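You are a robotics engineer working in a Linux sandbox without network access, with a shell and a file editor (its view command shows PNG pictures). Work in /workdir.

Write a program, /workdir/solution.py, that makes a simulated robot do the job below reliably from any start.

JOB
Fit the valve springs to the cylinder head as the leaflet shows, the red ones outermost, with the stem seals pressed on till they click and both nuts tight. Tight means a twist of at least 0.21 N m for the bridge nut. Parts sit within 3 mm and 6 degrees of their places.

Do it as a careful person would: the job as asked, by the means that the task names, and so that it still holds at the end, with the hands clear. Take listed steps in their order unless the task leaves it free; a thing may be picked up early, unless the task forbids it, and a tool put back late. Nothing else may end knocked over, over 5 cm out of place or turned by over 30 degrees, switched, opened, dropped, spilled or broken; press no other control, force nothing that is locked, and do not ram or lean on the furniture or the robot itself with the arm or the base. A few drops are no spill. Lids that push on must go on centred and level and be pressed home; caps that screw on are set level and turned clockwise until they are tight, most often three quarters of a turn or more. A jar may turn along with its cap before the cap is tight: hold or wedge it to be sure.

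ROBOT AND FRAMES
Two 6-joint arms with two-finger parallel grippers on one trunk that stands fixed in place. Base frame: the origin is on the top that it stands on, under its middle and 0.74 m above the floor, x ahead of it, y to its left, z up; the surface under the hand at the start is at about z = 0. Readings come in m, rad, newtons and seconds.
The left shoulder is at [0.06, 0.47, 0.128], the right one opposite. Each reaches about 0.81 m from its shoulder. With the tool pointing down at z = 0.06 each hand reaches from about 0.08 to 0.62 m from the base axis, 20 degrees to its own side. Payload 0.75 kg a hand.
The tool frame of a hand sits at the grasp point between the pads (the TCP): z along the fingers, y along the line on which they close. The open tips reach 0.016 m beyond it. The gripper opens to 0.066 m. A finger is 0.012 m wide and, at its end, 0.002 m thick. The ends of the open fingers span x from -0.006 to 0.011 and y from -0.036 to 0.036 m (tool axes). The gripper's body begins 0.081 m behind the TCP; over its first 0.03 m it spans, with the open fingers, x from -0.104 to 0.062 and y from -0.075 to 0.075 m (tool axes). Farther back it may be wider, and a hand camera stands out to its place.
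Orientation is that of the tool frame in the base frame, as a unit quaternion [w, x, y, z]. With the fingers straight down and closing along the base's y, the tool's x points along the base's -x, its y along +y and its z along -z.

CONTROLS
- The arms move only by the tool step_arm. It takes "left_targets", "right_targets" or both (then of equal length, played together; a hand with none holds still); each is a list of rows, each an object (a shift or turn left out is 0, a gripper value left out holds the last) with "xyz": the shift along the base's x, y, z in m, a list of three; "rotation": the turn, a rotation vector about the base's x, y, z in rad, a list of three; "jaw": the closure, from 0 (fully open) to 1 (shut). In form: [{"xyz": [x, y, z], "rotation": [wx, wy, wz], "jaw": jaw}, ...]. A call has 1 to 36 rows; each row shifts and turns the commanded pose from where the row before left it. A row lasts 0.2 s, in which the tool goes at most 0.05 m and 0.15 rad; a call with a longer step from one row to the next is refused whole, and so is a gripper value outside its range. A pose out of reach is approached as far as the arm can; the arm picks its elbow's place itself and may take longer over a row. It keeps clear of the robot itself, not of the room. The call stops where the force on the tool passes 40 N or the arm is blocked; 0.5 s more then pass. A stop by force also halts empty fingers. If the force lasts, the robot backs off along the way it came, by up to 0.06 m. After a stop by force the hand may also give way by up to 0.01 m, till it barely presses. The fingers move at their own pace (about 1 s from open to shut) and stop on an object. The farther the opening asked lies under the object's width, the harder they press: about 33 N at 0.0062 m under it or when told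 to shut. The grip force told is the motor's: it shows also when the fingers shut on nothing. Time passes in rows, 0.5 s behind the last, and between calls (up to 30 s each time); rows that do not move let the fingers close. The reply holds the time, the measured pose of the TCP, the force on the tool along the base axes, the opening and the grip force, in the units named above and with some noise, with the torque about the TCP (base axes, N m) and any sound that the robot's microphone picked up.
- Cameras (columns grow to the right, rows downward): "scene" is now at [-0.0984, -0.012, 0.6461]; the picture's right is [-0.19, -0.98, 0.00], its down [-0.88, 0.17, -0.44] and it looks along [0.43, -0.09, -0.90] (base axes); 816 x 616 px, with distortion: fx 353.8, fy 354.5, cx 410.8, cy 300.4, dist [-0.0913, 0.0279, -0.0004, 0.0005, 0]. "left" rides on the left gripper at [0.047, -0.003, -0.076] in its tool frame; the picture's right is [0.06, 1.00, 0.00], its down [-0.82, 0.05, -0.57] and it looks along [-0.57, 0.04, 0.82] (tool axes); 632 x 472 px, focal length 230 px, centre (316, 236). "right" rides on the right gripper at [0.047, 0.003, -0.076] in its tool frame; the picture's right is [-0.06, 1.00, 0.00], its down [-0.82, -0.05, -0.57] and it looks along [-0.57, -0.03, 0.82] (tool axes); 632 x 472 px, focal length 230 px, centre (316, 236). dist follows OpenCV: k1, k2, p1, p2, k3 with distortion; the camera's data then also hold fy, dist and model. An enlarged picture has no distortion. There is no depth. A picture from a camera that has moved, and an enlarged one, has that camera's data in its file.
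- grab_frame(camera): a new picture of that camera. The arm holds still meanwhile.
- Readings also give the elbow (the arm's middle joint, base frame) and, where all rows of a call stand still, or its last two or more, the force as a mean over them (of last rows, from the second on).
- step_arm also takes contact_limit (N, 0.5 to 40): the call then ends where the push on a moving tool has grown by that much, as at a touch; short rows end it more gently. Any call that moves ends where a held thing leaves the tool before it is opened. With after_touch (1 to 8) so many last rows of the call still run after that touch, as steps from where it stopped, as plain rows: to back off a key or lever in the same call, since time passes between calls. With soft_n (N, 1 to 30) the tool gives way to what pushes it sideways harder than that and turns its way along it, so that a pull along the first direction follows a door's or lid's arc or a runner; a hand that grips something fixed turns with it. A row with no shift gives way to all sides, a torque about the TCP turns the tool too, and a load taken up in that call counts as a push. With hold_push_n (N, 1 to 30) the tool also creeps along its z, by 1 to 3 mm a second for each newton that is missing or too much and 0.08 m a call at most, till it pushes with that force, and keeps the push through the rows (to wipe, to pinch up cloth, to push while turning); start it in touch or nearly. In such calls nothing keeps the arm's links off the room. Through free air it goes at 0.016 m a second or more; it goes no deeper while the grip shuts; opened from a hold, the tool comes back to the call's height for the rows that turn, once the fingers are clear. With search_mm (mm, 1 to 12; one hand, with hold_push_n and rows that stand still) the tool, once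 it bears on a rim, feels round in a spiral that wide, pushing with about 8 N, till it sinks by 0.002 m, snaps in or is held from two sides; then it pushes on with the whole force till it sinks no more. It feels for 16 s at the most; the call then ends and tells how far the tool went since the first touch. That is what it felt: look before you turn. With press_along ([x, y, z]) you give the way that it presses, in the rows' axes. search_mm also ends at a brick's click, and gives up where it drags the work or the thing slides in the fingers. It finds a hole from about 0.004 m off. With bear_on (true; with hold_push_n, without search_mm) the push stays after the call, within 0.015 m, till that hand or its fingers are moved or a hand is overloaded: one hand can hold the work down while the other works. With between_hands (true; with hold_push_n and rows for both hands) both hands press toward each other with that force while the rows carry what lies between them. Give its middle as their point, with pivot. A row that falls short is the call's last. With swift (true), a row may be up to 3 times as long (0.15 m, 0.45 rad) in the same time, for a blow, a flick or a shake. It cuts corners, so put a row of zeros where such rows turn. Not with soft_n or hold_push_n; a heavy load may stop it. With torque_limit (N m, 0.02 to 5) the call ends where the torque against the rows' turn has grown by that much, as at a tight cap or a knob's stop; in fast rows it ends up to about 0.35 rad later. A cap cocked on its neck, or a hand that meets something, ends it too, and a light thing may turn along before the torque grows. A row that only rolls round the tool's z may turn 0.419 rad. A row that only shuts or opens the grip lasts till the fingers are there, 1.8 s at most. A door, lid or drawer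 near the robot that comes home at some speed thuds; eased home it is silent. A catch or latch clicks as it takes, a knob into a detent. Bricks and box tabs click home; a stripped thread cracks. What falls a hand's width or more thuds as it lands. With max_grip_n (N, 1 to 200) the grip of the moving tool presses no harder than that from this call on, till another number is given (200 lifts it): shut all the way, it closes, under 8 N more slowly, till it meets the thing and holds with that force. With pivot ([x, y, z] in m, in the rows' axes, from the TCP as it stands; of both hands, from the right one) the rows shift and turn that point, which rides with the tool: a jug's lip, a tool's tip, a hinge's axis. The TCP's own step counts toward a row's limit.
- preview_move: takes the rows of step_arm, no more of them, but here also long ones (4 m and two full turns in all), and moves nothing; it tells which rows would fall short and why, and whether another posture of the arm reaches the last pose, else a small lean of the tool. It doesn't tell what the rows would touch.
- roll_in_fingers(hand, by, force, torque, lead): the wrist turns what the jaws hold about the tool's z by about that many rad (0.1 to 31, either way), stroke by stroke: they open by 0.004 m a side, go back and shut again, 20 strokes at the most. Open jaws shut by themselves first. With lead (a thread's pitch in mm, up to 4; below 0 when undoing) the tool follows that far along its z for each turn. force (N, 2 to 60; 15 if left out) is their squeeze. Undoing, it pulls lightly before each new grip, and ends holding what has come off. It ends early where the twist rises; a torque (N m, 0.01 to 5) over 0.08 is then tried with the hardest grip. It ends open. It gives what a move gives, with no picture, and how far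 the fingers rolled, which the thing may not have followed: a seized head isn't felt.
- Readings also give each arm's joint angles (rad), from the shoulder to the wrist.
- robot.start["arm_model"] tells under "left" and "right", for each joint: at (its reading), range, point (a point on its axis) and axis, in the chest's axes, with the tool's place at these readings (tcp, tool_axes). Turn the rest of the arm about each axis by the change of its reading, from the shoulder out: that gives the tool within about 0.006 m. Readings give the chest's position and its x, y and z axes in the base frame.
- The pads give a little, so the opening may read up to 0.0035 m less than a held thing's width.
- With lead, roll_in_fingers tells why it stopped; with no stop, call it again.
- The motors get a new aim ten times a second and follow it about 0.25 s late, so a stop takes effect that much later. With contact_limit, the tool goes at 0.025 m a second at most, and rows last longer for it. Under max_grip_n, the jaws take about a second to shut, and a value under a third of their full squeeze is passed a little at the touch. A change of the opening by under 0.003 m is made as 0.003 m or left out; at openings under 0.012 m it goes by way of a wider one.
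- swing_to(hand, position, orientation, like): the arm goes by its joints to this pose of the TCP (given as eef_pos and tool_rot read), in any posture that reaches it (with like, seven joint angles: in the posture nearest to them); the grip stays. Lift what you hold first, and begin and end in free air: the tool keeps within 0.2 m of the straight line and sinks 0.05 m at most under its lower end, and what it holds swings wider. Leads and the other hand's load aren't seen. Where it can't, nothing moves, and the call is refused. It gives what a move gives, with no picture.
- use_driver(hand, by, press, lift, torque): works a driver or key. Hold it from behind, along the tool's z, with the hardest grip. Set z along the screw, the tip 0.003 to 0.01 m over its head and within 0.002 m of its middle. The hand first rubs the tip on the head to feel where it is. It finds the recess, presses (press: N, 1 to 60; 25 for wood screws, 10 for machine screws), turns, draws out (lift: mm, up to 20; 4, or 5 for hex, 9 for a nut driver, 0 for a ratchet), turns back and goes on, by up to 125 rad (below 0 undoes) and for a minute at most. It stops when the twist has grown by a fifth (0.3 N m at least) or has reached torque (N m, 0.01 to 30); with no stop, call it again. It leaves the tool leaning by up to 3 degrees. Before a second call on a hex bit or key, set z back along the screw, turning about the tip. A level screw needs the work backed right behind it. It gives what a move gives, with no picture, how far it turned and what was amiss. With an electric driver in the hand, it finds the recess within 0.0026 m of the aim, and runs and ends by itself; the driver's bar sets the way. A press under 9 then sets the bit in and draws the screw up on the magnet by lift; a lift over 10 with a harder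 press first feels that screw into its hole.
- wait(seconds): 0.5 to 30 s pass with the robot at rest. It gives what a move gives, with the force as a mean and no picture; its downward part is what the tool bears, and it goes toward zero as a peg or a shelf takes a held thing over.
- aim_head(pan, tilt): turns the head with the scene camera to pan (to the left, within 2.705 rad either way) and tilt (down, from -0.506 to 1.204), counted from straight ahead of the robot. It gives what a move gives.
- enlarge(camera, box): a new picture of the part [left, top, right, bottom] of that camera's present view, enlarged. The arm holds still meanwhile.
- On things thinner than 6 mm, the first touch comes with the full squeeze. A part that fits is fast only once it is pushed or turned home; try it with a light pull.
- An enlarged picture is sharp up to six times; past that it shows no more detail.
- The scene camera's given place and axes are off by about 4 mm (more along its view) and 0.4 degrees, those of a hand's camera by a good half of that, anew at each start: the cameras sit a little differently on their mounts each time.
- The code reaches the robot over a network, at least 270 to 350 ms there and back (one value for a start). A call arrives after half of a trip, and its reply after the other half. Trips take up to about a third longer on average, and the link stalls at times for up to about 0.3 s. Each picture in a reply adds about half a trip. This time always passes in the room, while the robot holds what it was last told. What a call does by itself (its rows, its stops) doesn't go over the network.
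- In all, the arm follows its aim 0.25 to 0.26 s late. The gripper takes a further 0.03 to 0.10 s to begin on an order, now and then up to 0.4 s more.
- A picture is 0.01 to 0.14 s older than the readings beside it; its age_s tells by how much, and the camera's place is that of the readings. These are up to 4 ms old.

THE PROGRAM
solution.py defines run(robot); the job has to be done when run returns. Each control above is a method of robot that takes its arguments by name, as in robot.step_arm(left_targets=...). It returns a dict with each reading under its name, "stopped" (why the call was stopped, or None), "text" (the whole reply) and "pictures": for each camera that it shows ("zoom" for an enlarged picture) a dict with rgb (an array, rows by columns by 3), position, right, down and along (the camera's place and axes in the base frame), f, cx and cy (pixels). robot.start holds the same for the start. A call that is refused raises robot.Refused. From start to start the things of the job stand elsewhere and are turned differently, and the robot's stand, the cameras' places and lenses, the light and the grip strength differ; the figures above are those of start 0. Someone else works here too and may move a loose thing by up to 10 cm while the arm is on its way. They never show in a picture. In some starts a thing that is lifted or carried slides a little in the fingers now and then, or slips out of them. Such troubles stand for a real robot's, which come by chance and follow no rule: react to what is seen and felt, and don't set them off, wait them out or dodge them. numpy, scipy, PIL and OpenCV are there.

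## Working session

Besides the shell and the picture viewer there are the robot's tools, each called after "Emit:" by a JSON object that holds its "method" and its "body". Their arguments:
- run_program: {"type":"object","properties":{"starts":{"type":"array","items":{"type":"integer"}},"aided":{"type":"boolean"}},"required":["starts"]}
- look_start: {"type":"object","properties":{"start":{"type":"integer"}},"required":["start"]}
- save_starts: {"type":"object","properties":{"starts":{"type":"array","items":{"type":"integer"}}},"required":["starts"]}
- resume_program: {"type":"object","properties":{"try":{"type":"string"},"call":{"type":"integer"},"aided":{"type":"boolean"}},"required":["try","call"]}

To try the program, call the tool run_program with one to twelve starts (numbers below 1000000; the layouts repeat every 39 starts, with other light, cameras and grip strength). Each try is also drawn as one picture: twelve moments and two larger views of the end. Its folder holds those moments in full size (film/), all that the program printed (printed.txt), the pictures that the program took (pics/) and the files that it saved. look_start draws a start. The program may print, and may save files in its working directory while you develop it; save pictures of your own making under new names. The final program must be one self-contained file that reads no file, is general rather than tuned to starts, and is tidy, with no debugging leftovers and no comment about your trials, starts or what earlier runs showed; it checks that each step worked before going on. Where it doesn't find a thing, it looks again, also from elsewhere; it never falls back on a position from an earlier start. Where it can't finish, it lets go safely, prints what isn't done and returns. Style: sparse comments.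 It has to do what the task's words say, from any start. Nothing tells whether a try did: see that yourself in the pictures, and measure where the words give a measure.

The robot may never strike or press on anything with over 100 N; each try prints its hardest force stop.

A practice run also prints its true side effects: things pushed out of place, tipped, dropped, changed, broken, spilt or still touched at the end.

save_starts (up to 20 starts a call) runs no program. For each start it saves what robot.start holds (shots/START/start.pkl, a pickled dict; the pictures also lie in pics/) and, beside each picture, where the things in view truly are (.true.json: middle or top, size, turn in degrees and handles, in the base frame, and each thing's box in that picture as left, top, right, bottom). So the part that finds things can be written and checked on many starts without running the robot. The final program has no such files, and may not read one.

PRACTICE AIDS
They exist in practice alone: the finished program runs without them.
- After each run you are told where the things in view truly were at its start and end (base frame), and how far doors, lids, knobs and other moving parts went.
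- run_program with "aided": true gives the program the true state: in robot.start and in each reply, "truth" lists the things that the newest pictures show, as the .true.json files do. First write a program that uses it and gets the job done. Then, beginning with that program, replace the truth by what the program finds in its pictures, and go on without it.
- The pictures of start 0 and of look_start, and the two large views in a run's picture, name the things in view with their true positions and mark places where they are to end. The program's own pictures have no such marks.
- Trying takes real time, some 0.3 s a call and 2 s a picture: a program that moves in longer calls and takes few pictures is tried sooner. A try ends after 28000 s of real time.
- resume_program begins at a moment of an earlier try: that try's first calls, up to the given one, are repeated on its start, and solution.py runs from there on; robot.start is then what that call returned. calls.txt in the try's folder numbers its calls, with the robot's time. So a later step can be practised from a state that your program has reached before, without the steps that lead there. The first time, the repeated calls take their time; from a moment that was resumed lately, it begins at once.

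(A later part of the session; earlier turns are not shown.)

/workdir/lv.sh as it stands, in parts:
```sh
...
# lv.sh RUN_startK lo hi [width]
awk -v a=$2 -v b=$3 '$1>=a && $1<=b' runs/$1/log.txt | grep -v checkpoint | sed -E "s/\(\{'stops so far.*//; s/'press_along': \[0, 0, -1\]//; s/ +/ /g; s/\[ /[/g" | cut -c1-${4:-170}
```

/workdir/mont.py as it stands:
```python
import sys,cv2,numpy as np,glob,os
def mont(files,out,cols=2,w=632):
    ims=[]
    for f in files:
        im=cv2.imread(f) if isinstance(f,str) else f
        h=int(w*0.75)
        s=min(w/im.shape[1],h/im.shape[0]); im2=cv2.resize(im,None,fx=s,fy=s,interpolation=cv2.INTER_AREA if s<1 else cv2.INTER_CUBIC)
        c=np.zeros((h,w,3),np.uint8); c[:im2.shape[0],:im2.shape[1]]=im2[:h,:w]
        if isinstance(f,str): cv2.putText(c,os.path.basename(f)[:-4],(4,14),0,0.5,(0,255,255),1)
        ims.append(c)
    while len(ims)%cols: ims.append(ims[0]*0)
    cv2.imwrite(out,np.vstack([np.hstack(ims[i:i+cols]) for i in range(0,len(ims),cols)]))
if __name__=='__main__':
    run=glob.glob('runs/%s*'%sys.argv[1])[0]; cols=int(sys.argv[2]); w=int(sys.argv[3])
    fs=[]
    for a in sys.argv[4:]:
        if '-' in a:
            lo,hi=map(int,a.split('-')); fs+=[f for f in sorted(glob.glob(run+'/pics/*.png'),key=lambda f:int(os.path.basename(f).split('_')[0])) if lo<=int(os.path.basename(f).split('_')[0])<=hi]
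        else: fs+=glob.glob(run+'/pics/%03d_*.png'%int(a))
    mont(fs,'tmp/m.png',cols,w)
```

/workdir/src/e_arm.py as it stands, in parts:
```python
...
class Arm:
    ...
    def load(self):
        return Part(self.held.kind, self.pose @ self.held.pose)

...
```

```bash
cd /workdir && grep -vE "sight head|recheck| > step l [234] " runs/019_start1/log.txt | sed -E "s/\(\{'stops so far.*//; s/'press_along': \[0, 0, -1\]//; s/ +/ /g; s/\[ /[/g; s/\| clock.*took/ took/" | cut -c1-230
```

```text
 203 174 held [2.72 -0.01 14.02] [-0.27 0.02 -0.96] width 14.4
 203 174 hover (1.5, 0)
 203 174 over seat [1.16 0.09 38.57] tilt 1.0
 203 174 TRUTH stem seal [0.326, -0.075, 0.123] tilt 1
 204 182 > step l 5 [0. 0. 0.] {'hold_push_n': 8.0, , 'search_mm': 3.5} pos [323.3 -71.3 108.7] F [-2.1 2.6 0.7] w 14.4 stopped in row 5 (left hand): it sank and bears again, or is held from two sides; the commanded pose is now th
 204 182 TEXT clock: 181.6 | left_eef_pos: [0.3233, -0.0713, 0.1087] | left_tool_rot: [0.115, 0.495, 0.856, -0.095] | left_wrist_force: [-2.1, 2.6, 0.7] | left_mean force: [-0.32, 0.03, 5.34] | left_torque: [-0.04, 0.03, -0.05] | 
 206 182 held [2.7 -0.02 14.05] [-0.3 0.01 -0.96] width 14.4
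 206 182 after
 206 182 over seat [0.43 -0.34 6.53] tilt 0.6
 206 182 TRUTH stem seal [0.325, -0.075, 0.091] tilt 0
 206 182 over seat [0.43 -0.34 6.53] tilt 0.6
 207 186 > step l 10 [0. 0. 0.] {'hold_push_n': 4.0, } pos [323.3 -71.3 108.6] F [0.1 -0.3 5.1] w 14.4 
 209 186 held [2.7 -0.01 14.03] [-0.3 0.01 -0.95] width 14.4
 209 186 after 2
 209 186 over seat [0.34 -0.57 6.27] tilt 0.6
 209 186 TRUTH stem seal [0.325, -0.075, 0.091] tilt 0
 210 191 > step l 13 [-0.8 -0.6 52.3] pos [324.7 -72.2 145.1] F [1.1 -2. -0.8] w 14.4 
 214 194 held [2.72 -0.01 13.96] [-0.3 0.01 -0.95] width 14.4
 214 194 hover (0, 1.8)
 214 194 over seat [1.11 2.41 38.48] tilt 0.2
 214 194 TRUTH stem seal [0.326, -0.073, 0.123] tilt 0
 215 217 > step l 5 [0. 0. 0.] {'hold_push_n': 8.0, , 'search_mm': 3.5} pos [323.5 -70.2 102.8] F [-7.5 13. 11.6] w 14.1 {'the left tool went since the first touch': [0.0005, -0.0005, -0.0004]}
 215 217 TEXT clock: 216.8 | left_eef_pos: [0.3235, -0.0702, 0.1028] | left_tool_rot: [0.138, 0.493, 0.852, -0.108] | left_wrist_force: [-7.5, 13.0, 11.6] | left_mean force: [0.56, -2.11, 8.11] | left_torque: [0.03, -0.03, 0.03] |
 217 217 held [2.63 -0.03 13.86] [-0.36 0. -0.93] width 14.1
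 217 217 after
 217 217 over seat [0.25 -0.47 0.84] tilt 1.3
 217 217 TRUTH stem seal [0.325, -0.075, 0.086] tilt 1
 217 217 over seat [0.25 -0.47 0.84] tilt 1.3
 218 222 > step l 14 [-0.6 -0.2 62.9] pos [323.6 -69.9 125.9] F [-1.5 -0.2 -4.7] w 14.1 
 224 227 held [2.61 0.01 13.87] [-0.36 -0. -0.93] width 14.1
 224 227 hover (-1.8, 0)
 224 227 over seat [-0.26 0.92 42.4 ] tilt 0.5
 224 227 TRUTH stem seal [0.325, -0.074, 0.127] tilt 1
 225 235 > step l 5 [0. 0. 0.] {'hold_push_n': 8.0, , 'search_mm': 3.5} pos [323.3 -69.7 108.2] F [-1.2 0.4 0.3] w 14.1 stopped in row 5 (left hand): it sank and bears again, or is held from two sides; the commanded pose is now th
 225 235 TEXT clock: 235.4 | left_eef_pos: [0.3233, -0.0697, 0.1082] | left_tool_rot: [0.158, 0.485, 0.852, -0.115] | left_wrist_force: [-1.2, 0.4, 0.3] | left_mean force: [-0.11, 1.47, 5.75] | left_torque: [-0.02, 0.03, 0.01] | l
 227 235 held [2.61 -0.01 13.82] [-0.39 0. -0.92] width 14.1
 227 235 after
 227 235 over seat [0.18 -0.18 6.26] tilt 0.4
 227 235 TRUTH stem seal [0.325, -0.075, 0.091] tilt 0
 227 235 over seat [0.18 -0.18 6.26] tilt 0.4
 228 240 > step l 10 [0. 0. 0.] {'hold_push_n': 4.0, } pos [323.4 -69.5 102.9] F [0.2 1.5 6.4] w 14.1 
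 230 240 held [2.63 -0.02 13.79] [-0.39 -0. -0.92] width 14.1
 230 240 after 2
 230 240 over seat [0.11 -0.45 1.11] tilt 0.3
 230 240 TRUTH stem seal [0.325, -0.075, 0.086] tilt 0
 231 244 > step l 14 [0. -0.5 62.7] pos [323.1 -70.1 145. ] F [-0.6 0.1 -2.5] w 14.1 
 237 249 held [2.61 -0. 13.81] [-0.39 -0. -0.92] width 14.1
 237 249 hover (0, -2)
 237 249 over seat [0.21 -1.66 37.75] tilt 0.2
 237 249 TRUTH stem seal [0.325, -0.077, 0.122] tilt 0
 238 260 > step l 5 [0. 0. 0.] {'hold_push_n': 8.0, , 'search_mm': 3.5} pos [323.3 -68.4 102.8] F [-0.9 1.9 2.7] w 14.1 stopped in row 5 (left hand): it sank and bears again, or is held from two sides; the commanded pose is now th
 238 260 TEXT clock: 260.5 | left_eef_pos: [0.3233, -0.0684, 0.1028] | left_tool_rot: [0.181, 0.479, 0.849, -0.129] | left_wrist_force: [-0.9, 1.9, 2.7] | left_mean force: [1.05, -0.71, 6.0] | left_torque: [-0.03, 0.05, 0.03] | le
 240 260 held [2.61 -0.03 13.78] [-0.4 0. -0.92] width 14.1
 240 260 after
 240 260 over seat [-0.08 -0.25 1.24] tilt 2.0
 240 260 TRUTH stem seal [0.325, -0.075, 0.086] tilt 2
 240 260 over seat [-0.08 -0.25 1.24] tilt 2.0
 241 266 > step l 14 [0.6 -2.3 48.3] pos [323.2 -70. 152.2] F [-2.9 5.4 -1.1] w 14.1 
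 245 268 held [2.6 -0.02 13.78] [-0.4 -0. -0.92] width 14.1
 245 268 hover (1.5, 1.5)
 245 268 over seat [1.78 1.99 41.23] tilt 0.1
 245 268 TRUTH stem seal [0.327, -0.073, 0.126] tilt 0
 246 273 > step l 5 [0. 0. 0.] {'hold_push_n': 8.0, , 'search_mm': 3.5} pos [326.4 -69.4 129.1] F [-0.1 -0.6 2. ] w 14.1 stopped in row 5 (left hand): it sank and bears again, or is held from two sides; the commanded pose is now t
 246 273 TEXT clock: 272.8 | left_eef_pos: [0.3264, -0.0694, 0.1291] | left_tool_rot: [0.174, 0.483, 0.848, -0.13] | left_wrist_force: [-0.1, -0.6, 2.0] | left_mean force: [-0.47, 0.16, 4.73] | left_torque: [-0.04, 0.03, -0.02] | 
 248 273 held [2.57 -0.03 13.73] [-0.47 0.01 -0.88] width 14.1
 248 273 after
 248 273 over seat [3.09 -0.68 27.51] tilt 3.6
 248 273 TRUTH stem seal [0.328, -0.076, 0.112] tilt 3
 248 273 over seat [3.09 -0.68 27.51] tilt 3.6
 249 277 > step l 10 [0. 0. 0.] {'hold_push_n': 4.0, } pos [326. -70. 129.3] F [-0.8 0.6 4.5] w 14.1 
 251 277 held [2.59 -0.02 13.7 ] [-0.47 0.01 -0.88] width 14.1
 251 277 after 2
 251 277 over seat [2.92 -1.66 27.42] tilt 3.2
 251 277 TRUTH stem seal [0.328, -0.077, 0.112] tilt 3
 252 280 > step l 6 [-5.2 2.3 29.5] pos [324.5 -67.7 143.2] F [4.4 -7.1 0.4] w 14.1 
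 256 283 held [2.58 -0.03 13.72] [-0.47 0.01 -0.88] width 14.1
 256 283 hover (0, 0)
 256 283 over seat [1.11 0.98 39.19] tilt 0.2
 256 283 TRUTH stem seal [0.326, -0.074, 0.124] tilt 0
 257 294 > step l 5 [0. 0. 0.] {'hold_push_n': 8.0, , 'search_mm': 3.5} pos [323.9 -66.8 102. ] F [-1.3 2.5 3. ] w 14.1 stopped in row 5 (left hand): it sank and bears again, or is held from two sides; the commanded pose is now th
 257 294 TEXT clock: 294.0 | left_eef_pos: [0.3239, -0.0668, 0.102] | left_tool_rot: [0.228, 0.471, 0.839, -0.147] | left_wrist_force: [-1.3, 2.5, 3.0] | left_mean force: [0.13, 0.41, 5.86] | left_torque: [-0.04, 0.03, -0.04] | le
 259 294 held [2.6 0. 13.62] [-0.5 0. -0.87] width 14.1
 259 294 after
 259 294 over seat [-0.02 -0.06 1.1 ] tilt 1.7
 259 294 TRUTH stem seal [0.325, -0.075, 0.086] tilt 2
 259 294 over seat [-0.02 -0.06 1.1 ] tilt 1.7
 260 299 > step l 14 [0.3 -1.6 61.4] pos [323.1 -69.4 152. ] F [0.1 -0.7 -1.3] w 14.1 
 263 304 > step l 10 [0. 0. 0.] {'hold_push_n': 2.0, } pos [323.9 -67.2 127.1] F [-2. 4.8 2.8] w 14.1 
 265 304 held [2.54 -0.01 13.7 ] [-0.49 0.01 -0.87] width 14.1
 265 304 before release
 265 304 over seat [0.54 0.49 22.6 ] tilt 0.1
 265 304 TRUTH stem seal [0.325, -0.075, 0.107] tilt 0
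 266 307 > step l 1 [0. 0. 0.] 0.7257575757575758 pos [323.5 -66.6 123.3] F [-1.3 3.3 -0.8] w 18.1 
 267 307 TRUTH stem seal [0.325, -0.075, 0.086] tilt 0
 268 309 > step l 1 [0. 0. 0.] 0.5454545454545454 pos [323.2 -66.3 122.5] F [-2.6 5.2 0.1] w 30.0 
 269 309 TRUTH stem seal [0.325, -0.075, 0.086] tilt 0
 269 309 end real 276 cpu 10
```

```bash
cd /workdir && ls runs/016_start6/dr | head -20; ./py - <<'EOF'
from mont import mont
import glob
mont([glob.glob('runs/016_start6/dr/0032_*sight*')[0],glob.glob('runs/016_start6/pics/*scene*')[0],glob.glob('runs/016_start8/pics/*scene*')[0],glob.glob('runs/016_start1/pics/*scene*')[0]],'tmp/m.png',2,816)
EOF
```

```text
0016_001_sight.jpg
0016_002_sight.jpg
0018_003_sight.jpg
0020_004_sight.jpg
0025_005_sight.jpg
0025_006_sight.jpg
0027_007_sight.jpg
0029_008_sight.jpg
0032_009_sight.jpg
0032_011_part.jpg
0033_013_part.jpg
0036_015_part.jpg
0043_016_sight.jpg
0043_018_part.jpg
0044_020_part.jpg
0047_022_part.jpg
0054_023_sight.jpg
0054_025_part.jpg
0055_027_part.jpg
0058_029_part.jpg
```

View /workdir/tmp/m.png

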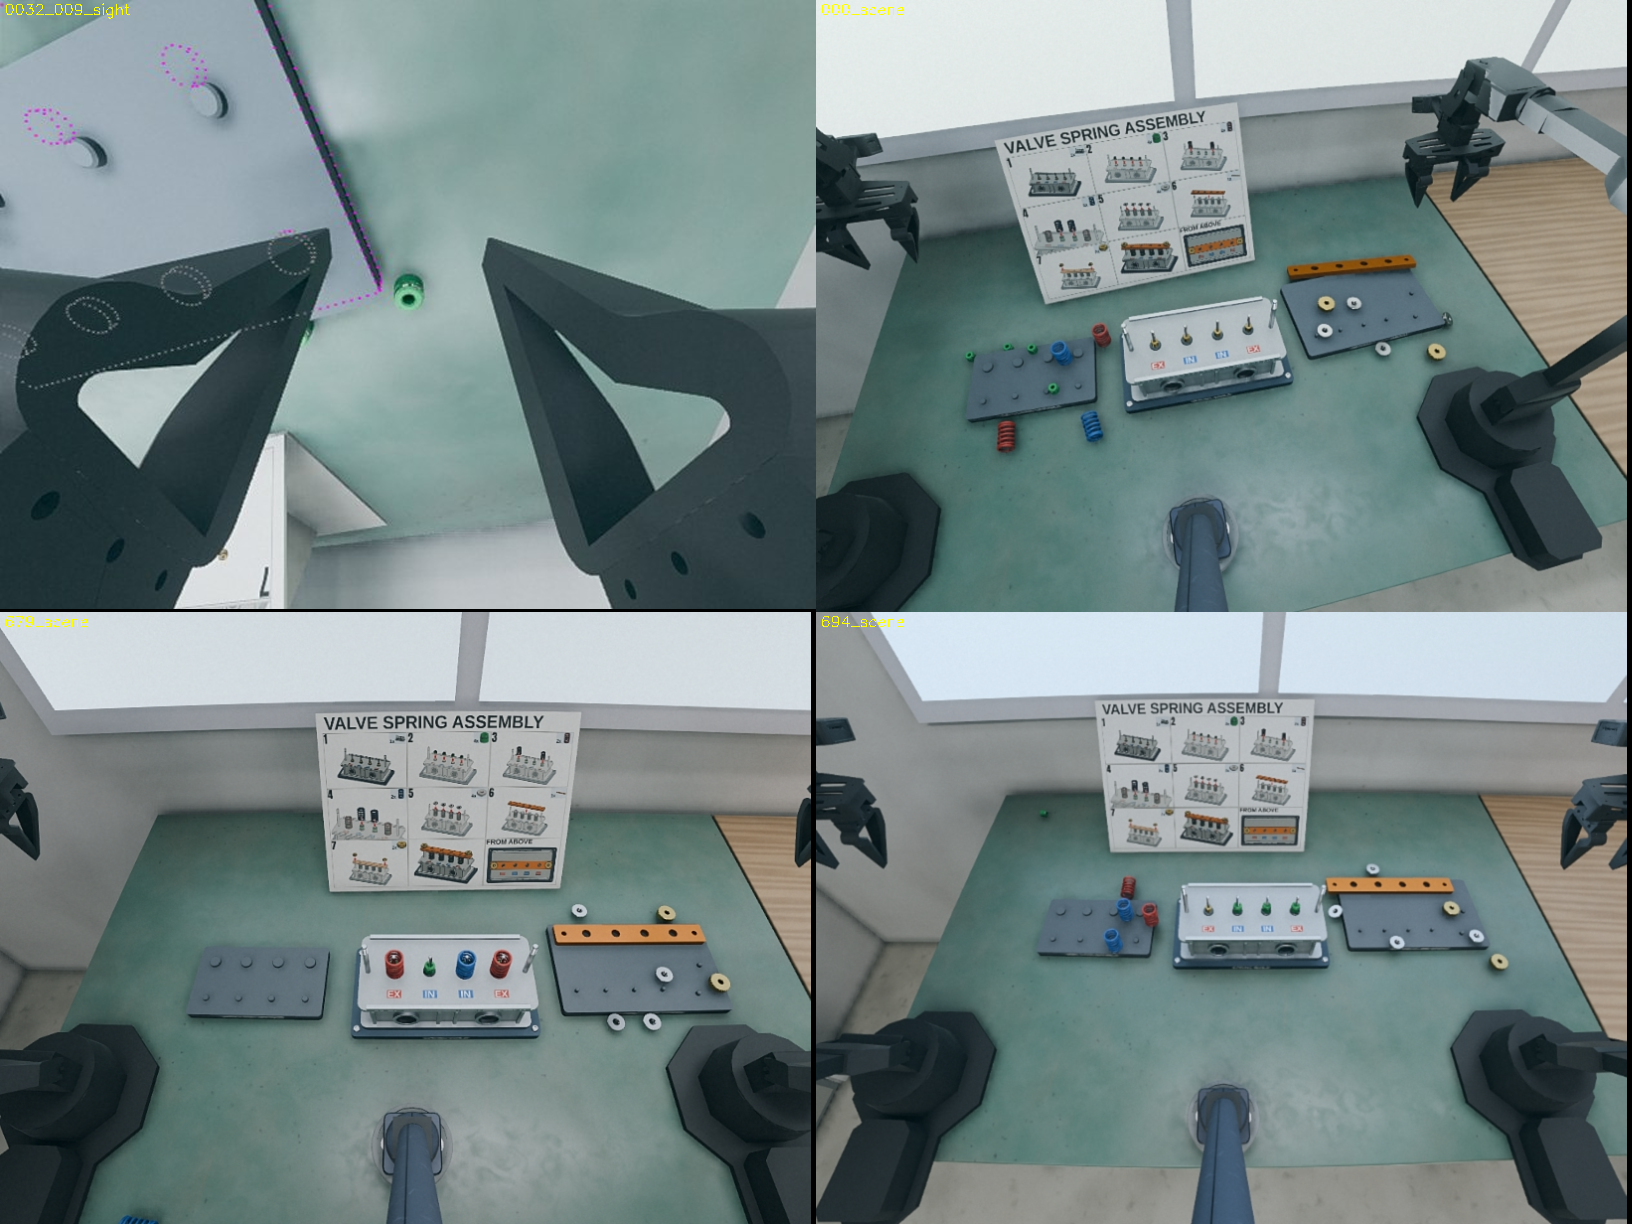

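```bash
cd /workdir && ./py - <<'EOF'
import pickle,glob,re,collections
c=collections.Counter()
for f in glob.glob('runs/*/calls.pkl'):
    try: calls=pickle.load(open(f,'rb'))
    except Exception as e: continue
    for n,name,kw,r in calls:
        if r.get('stopped'): c[re.sub(r'[-\d.]+','#',r['stopped']).replace('left hand','H').replace('right hand','H')[:330]]+=1
        if r.get('heard'): c['HEARD '+re.sub(r'[-\d.]+','#',str(r['heard']))[:150]]+=1
for k,v in c.most_common(): print(v,k)
EOF
```

```text
12 HEARD snap
10 stopped in row # (H): the force on the tool passed its limit at # N (the readings are from after the stop); the commanded pose is now the measured one
5 stopped in row # (H): it sank and bears again, or is held from two sides; the commanded pose is now the measured one
3 HEARD thud
2 HEARD thud, thud
1 stopped in row # (H): the held thing left the tool; the commanded pose is now the measured one
1 the twist at the wrist rose to the torque asked for
1 the grip shut on nothing
1 the jaws are shut, and hold nothing
```

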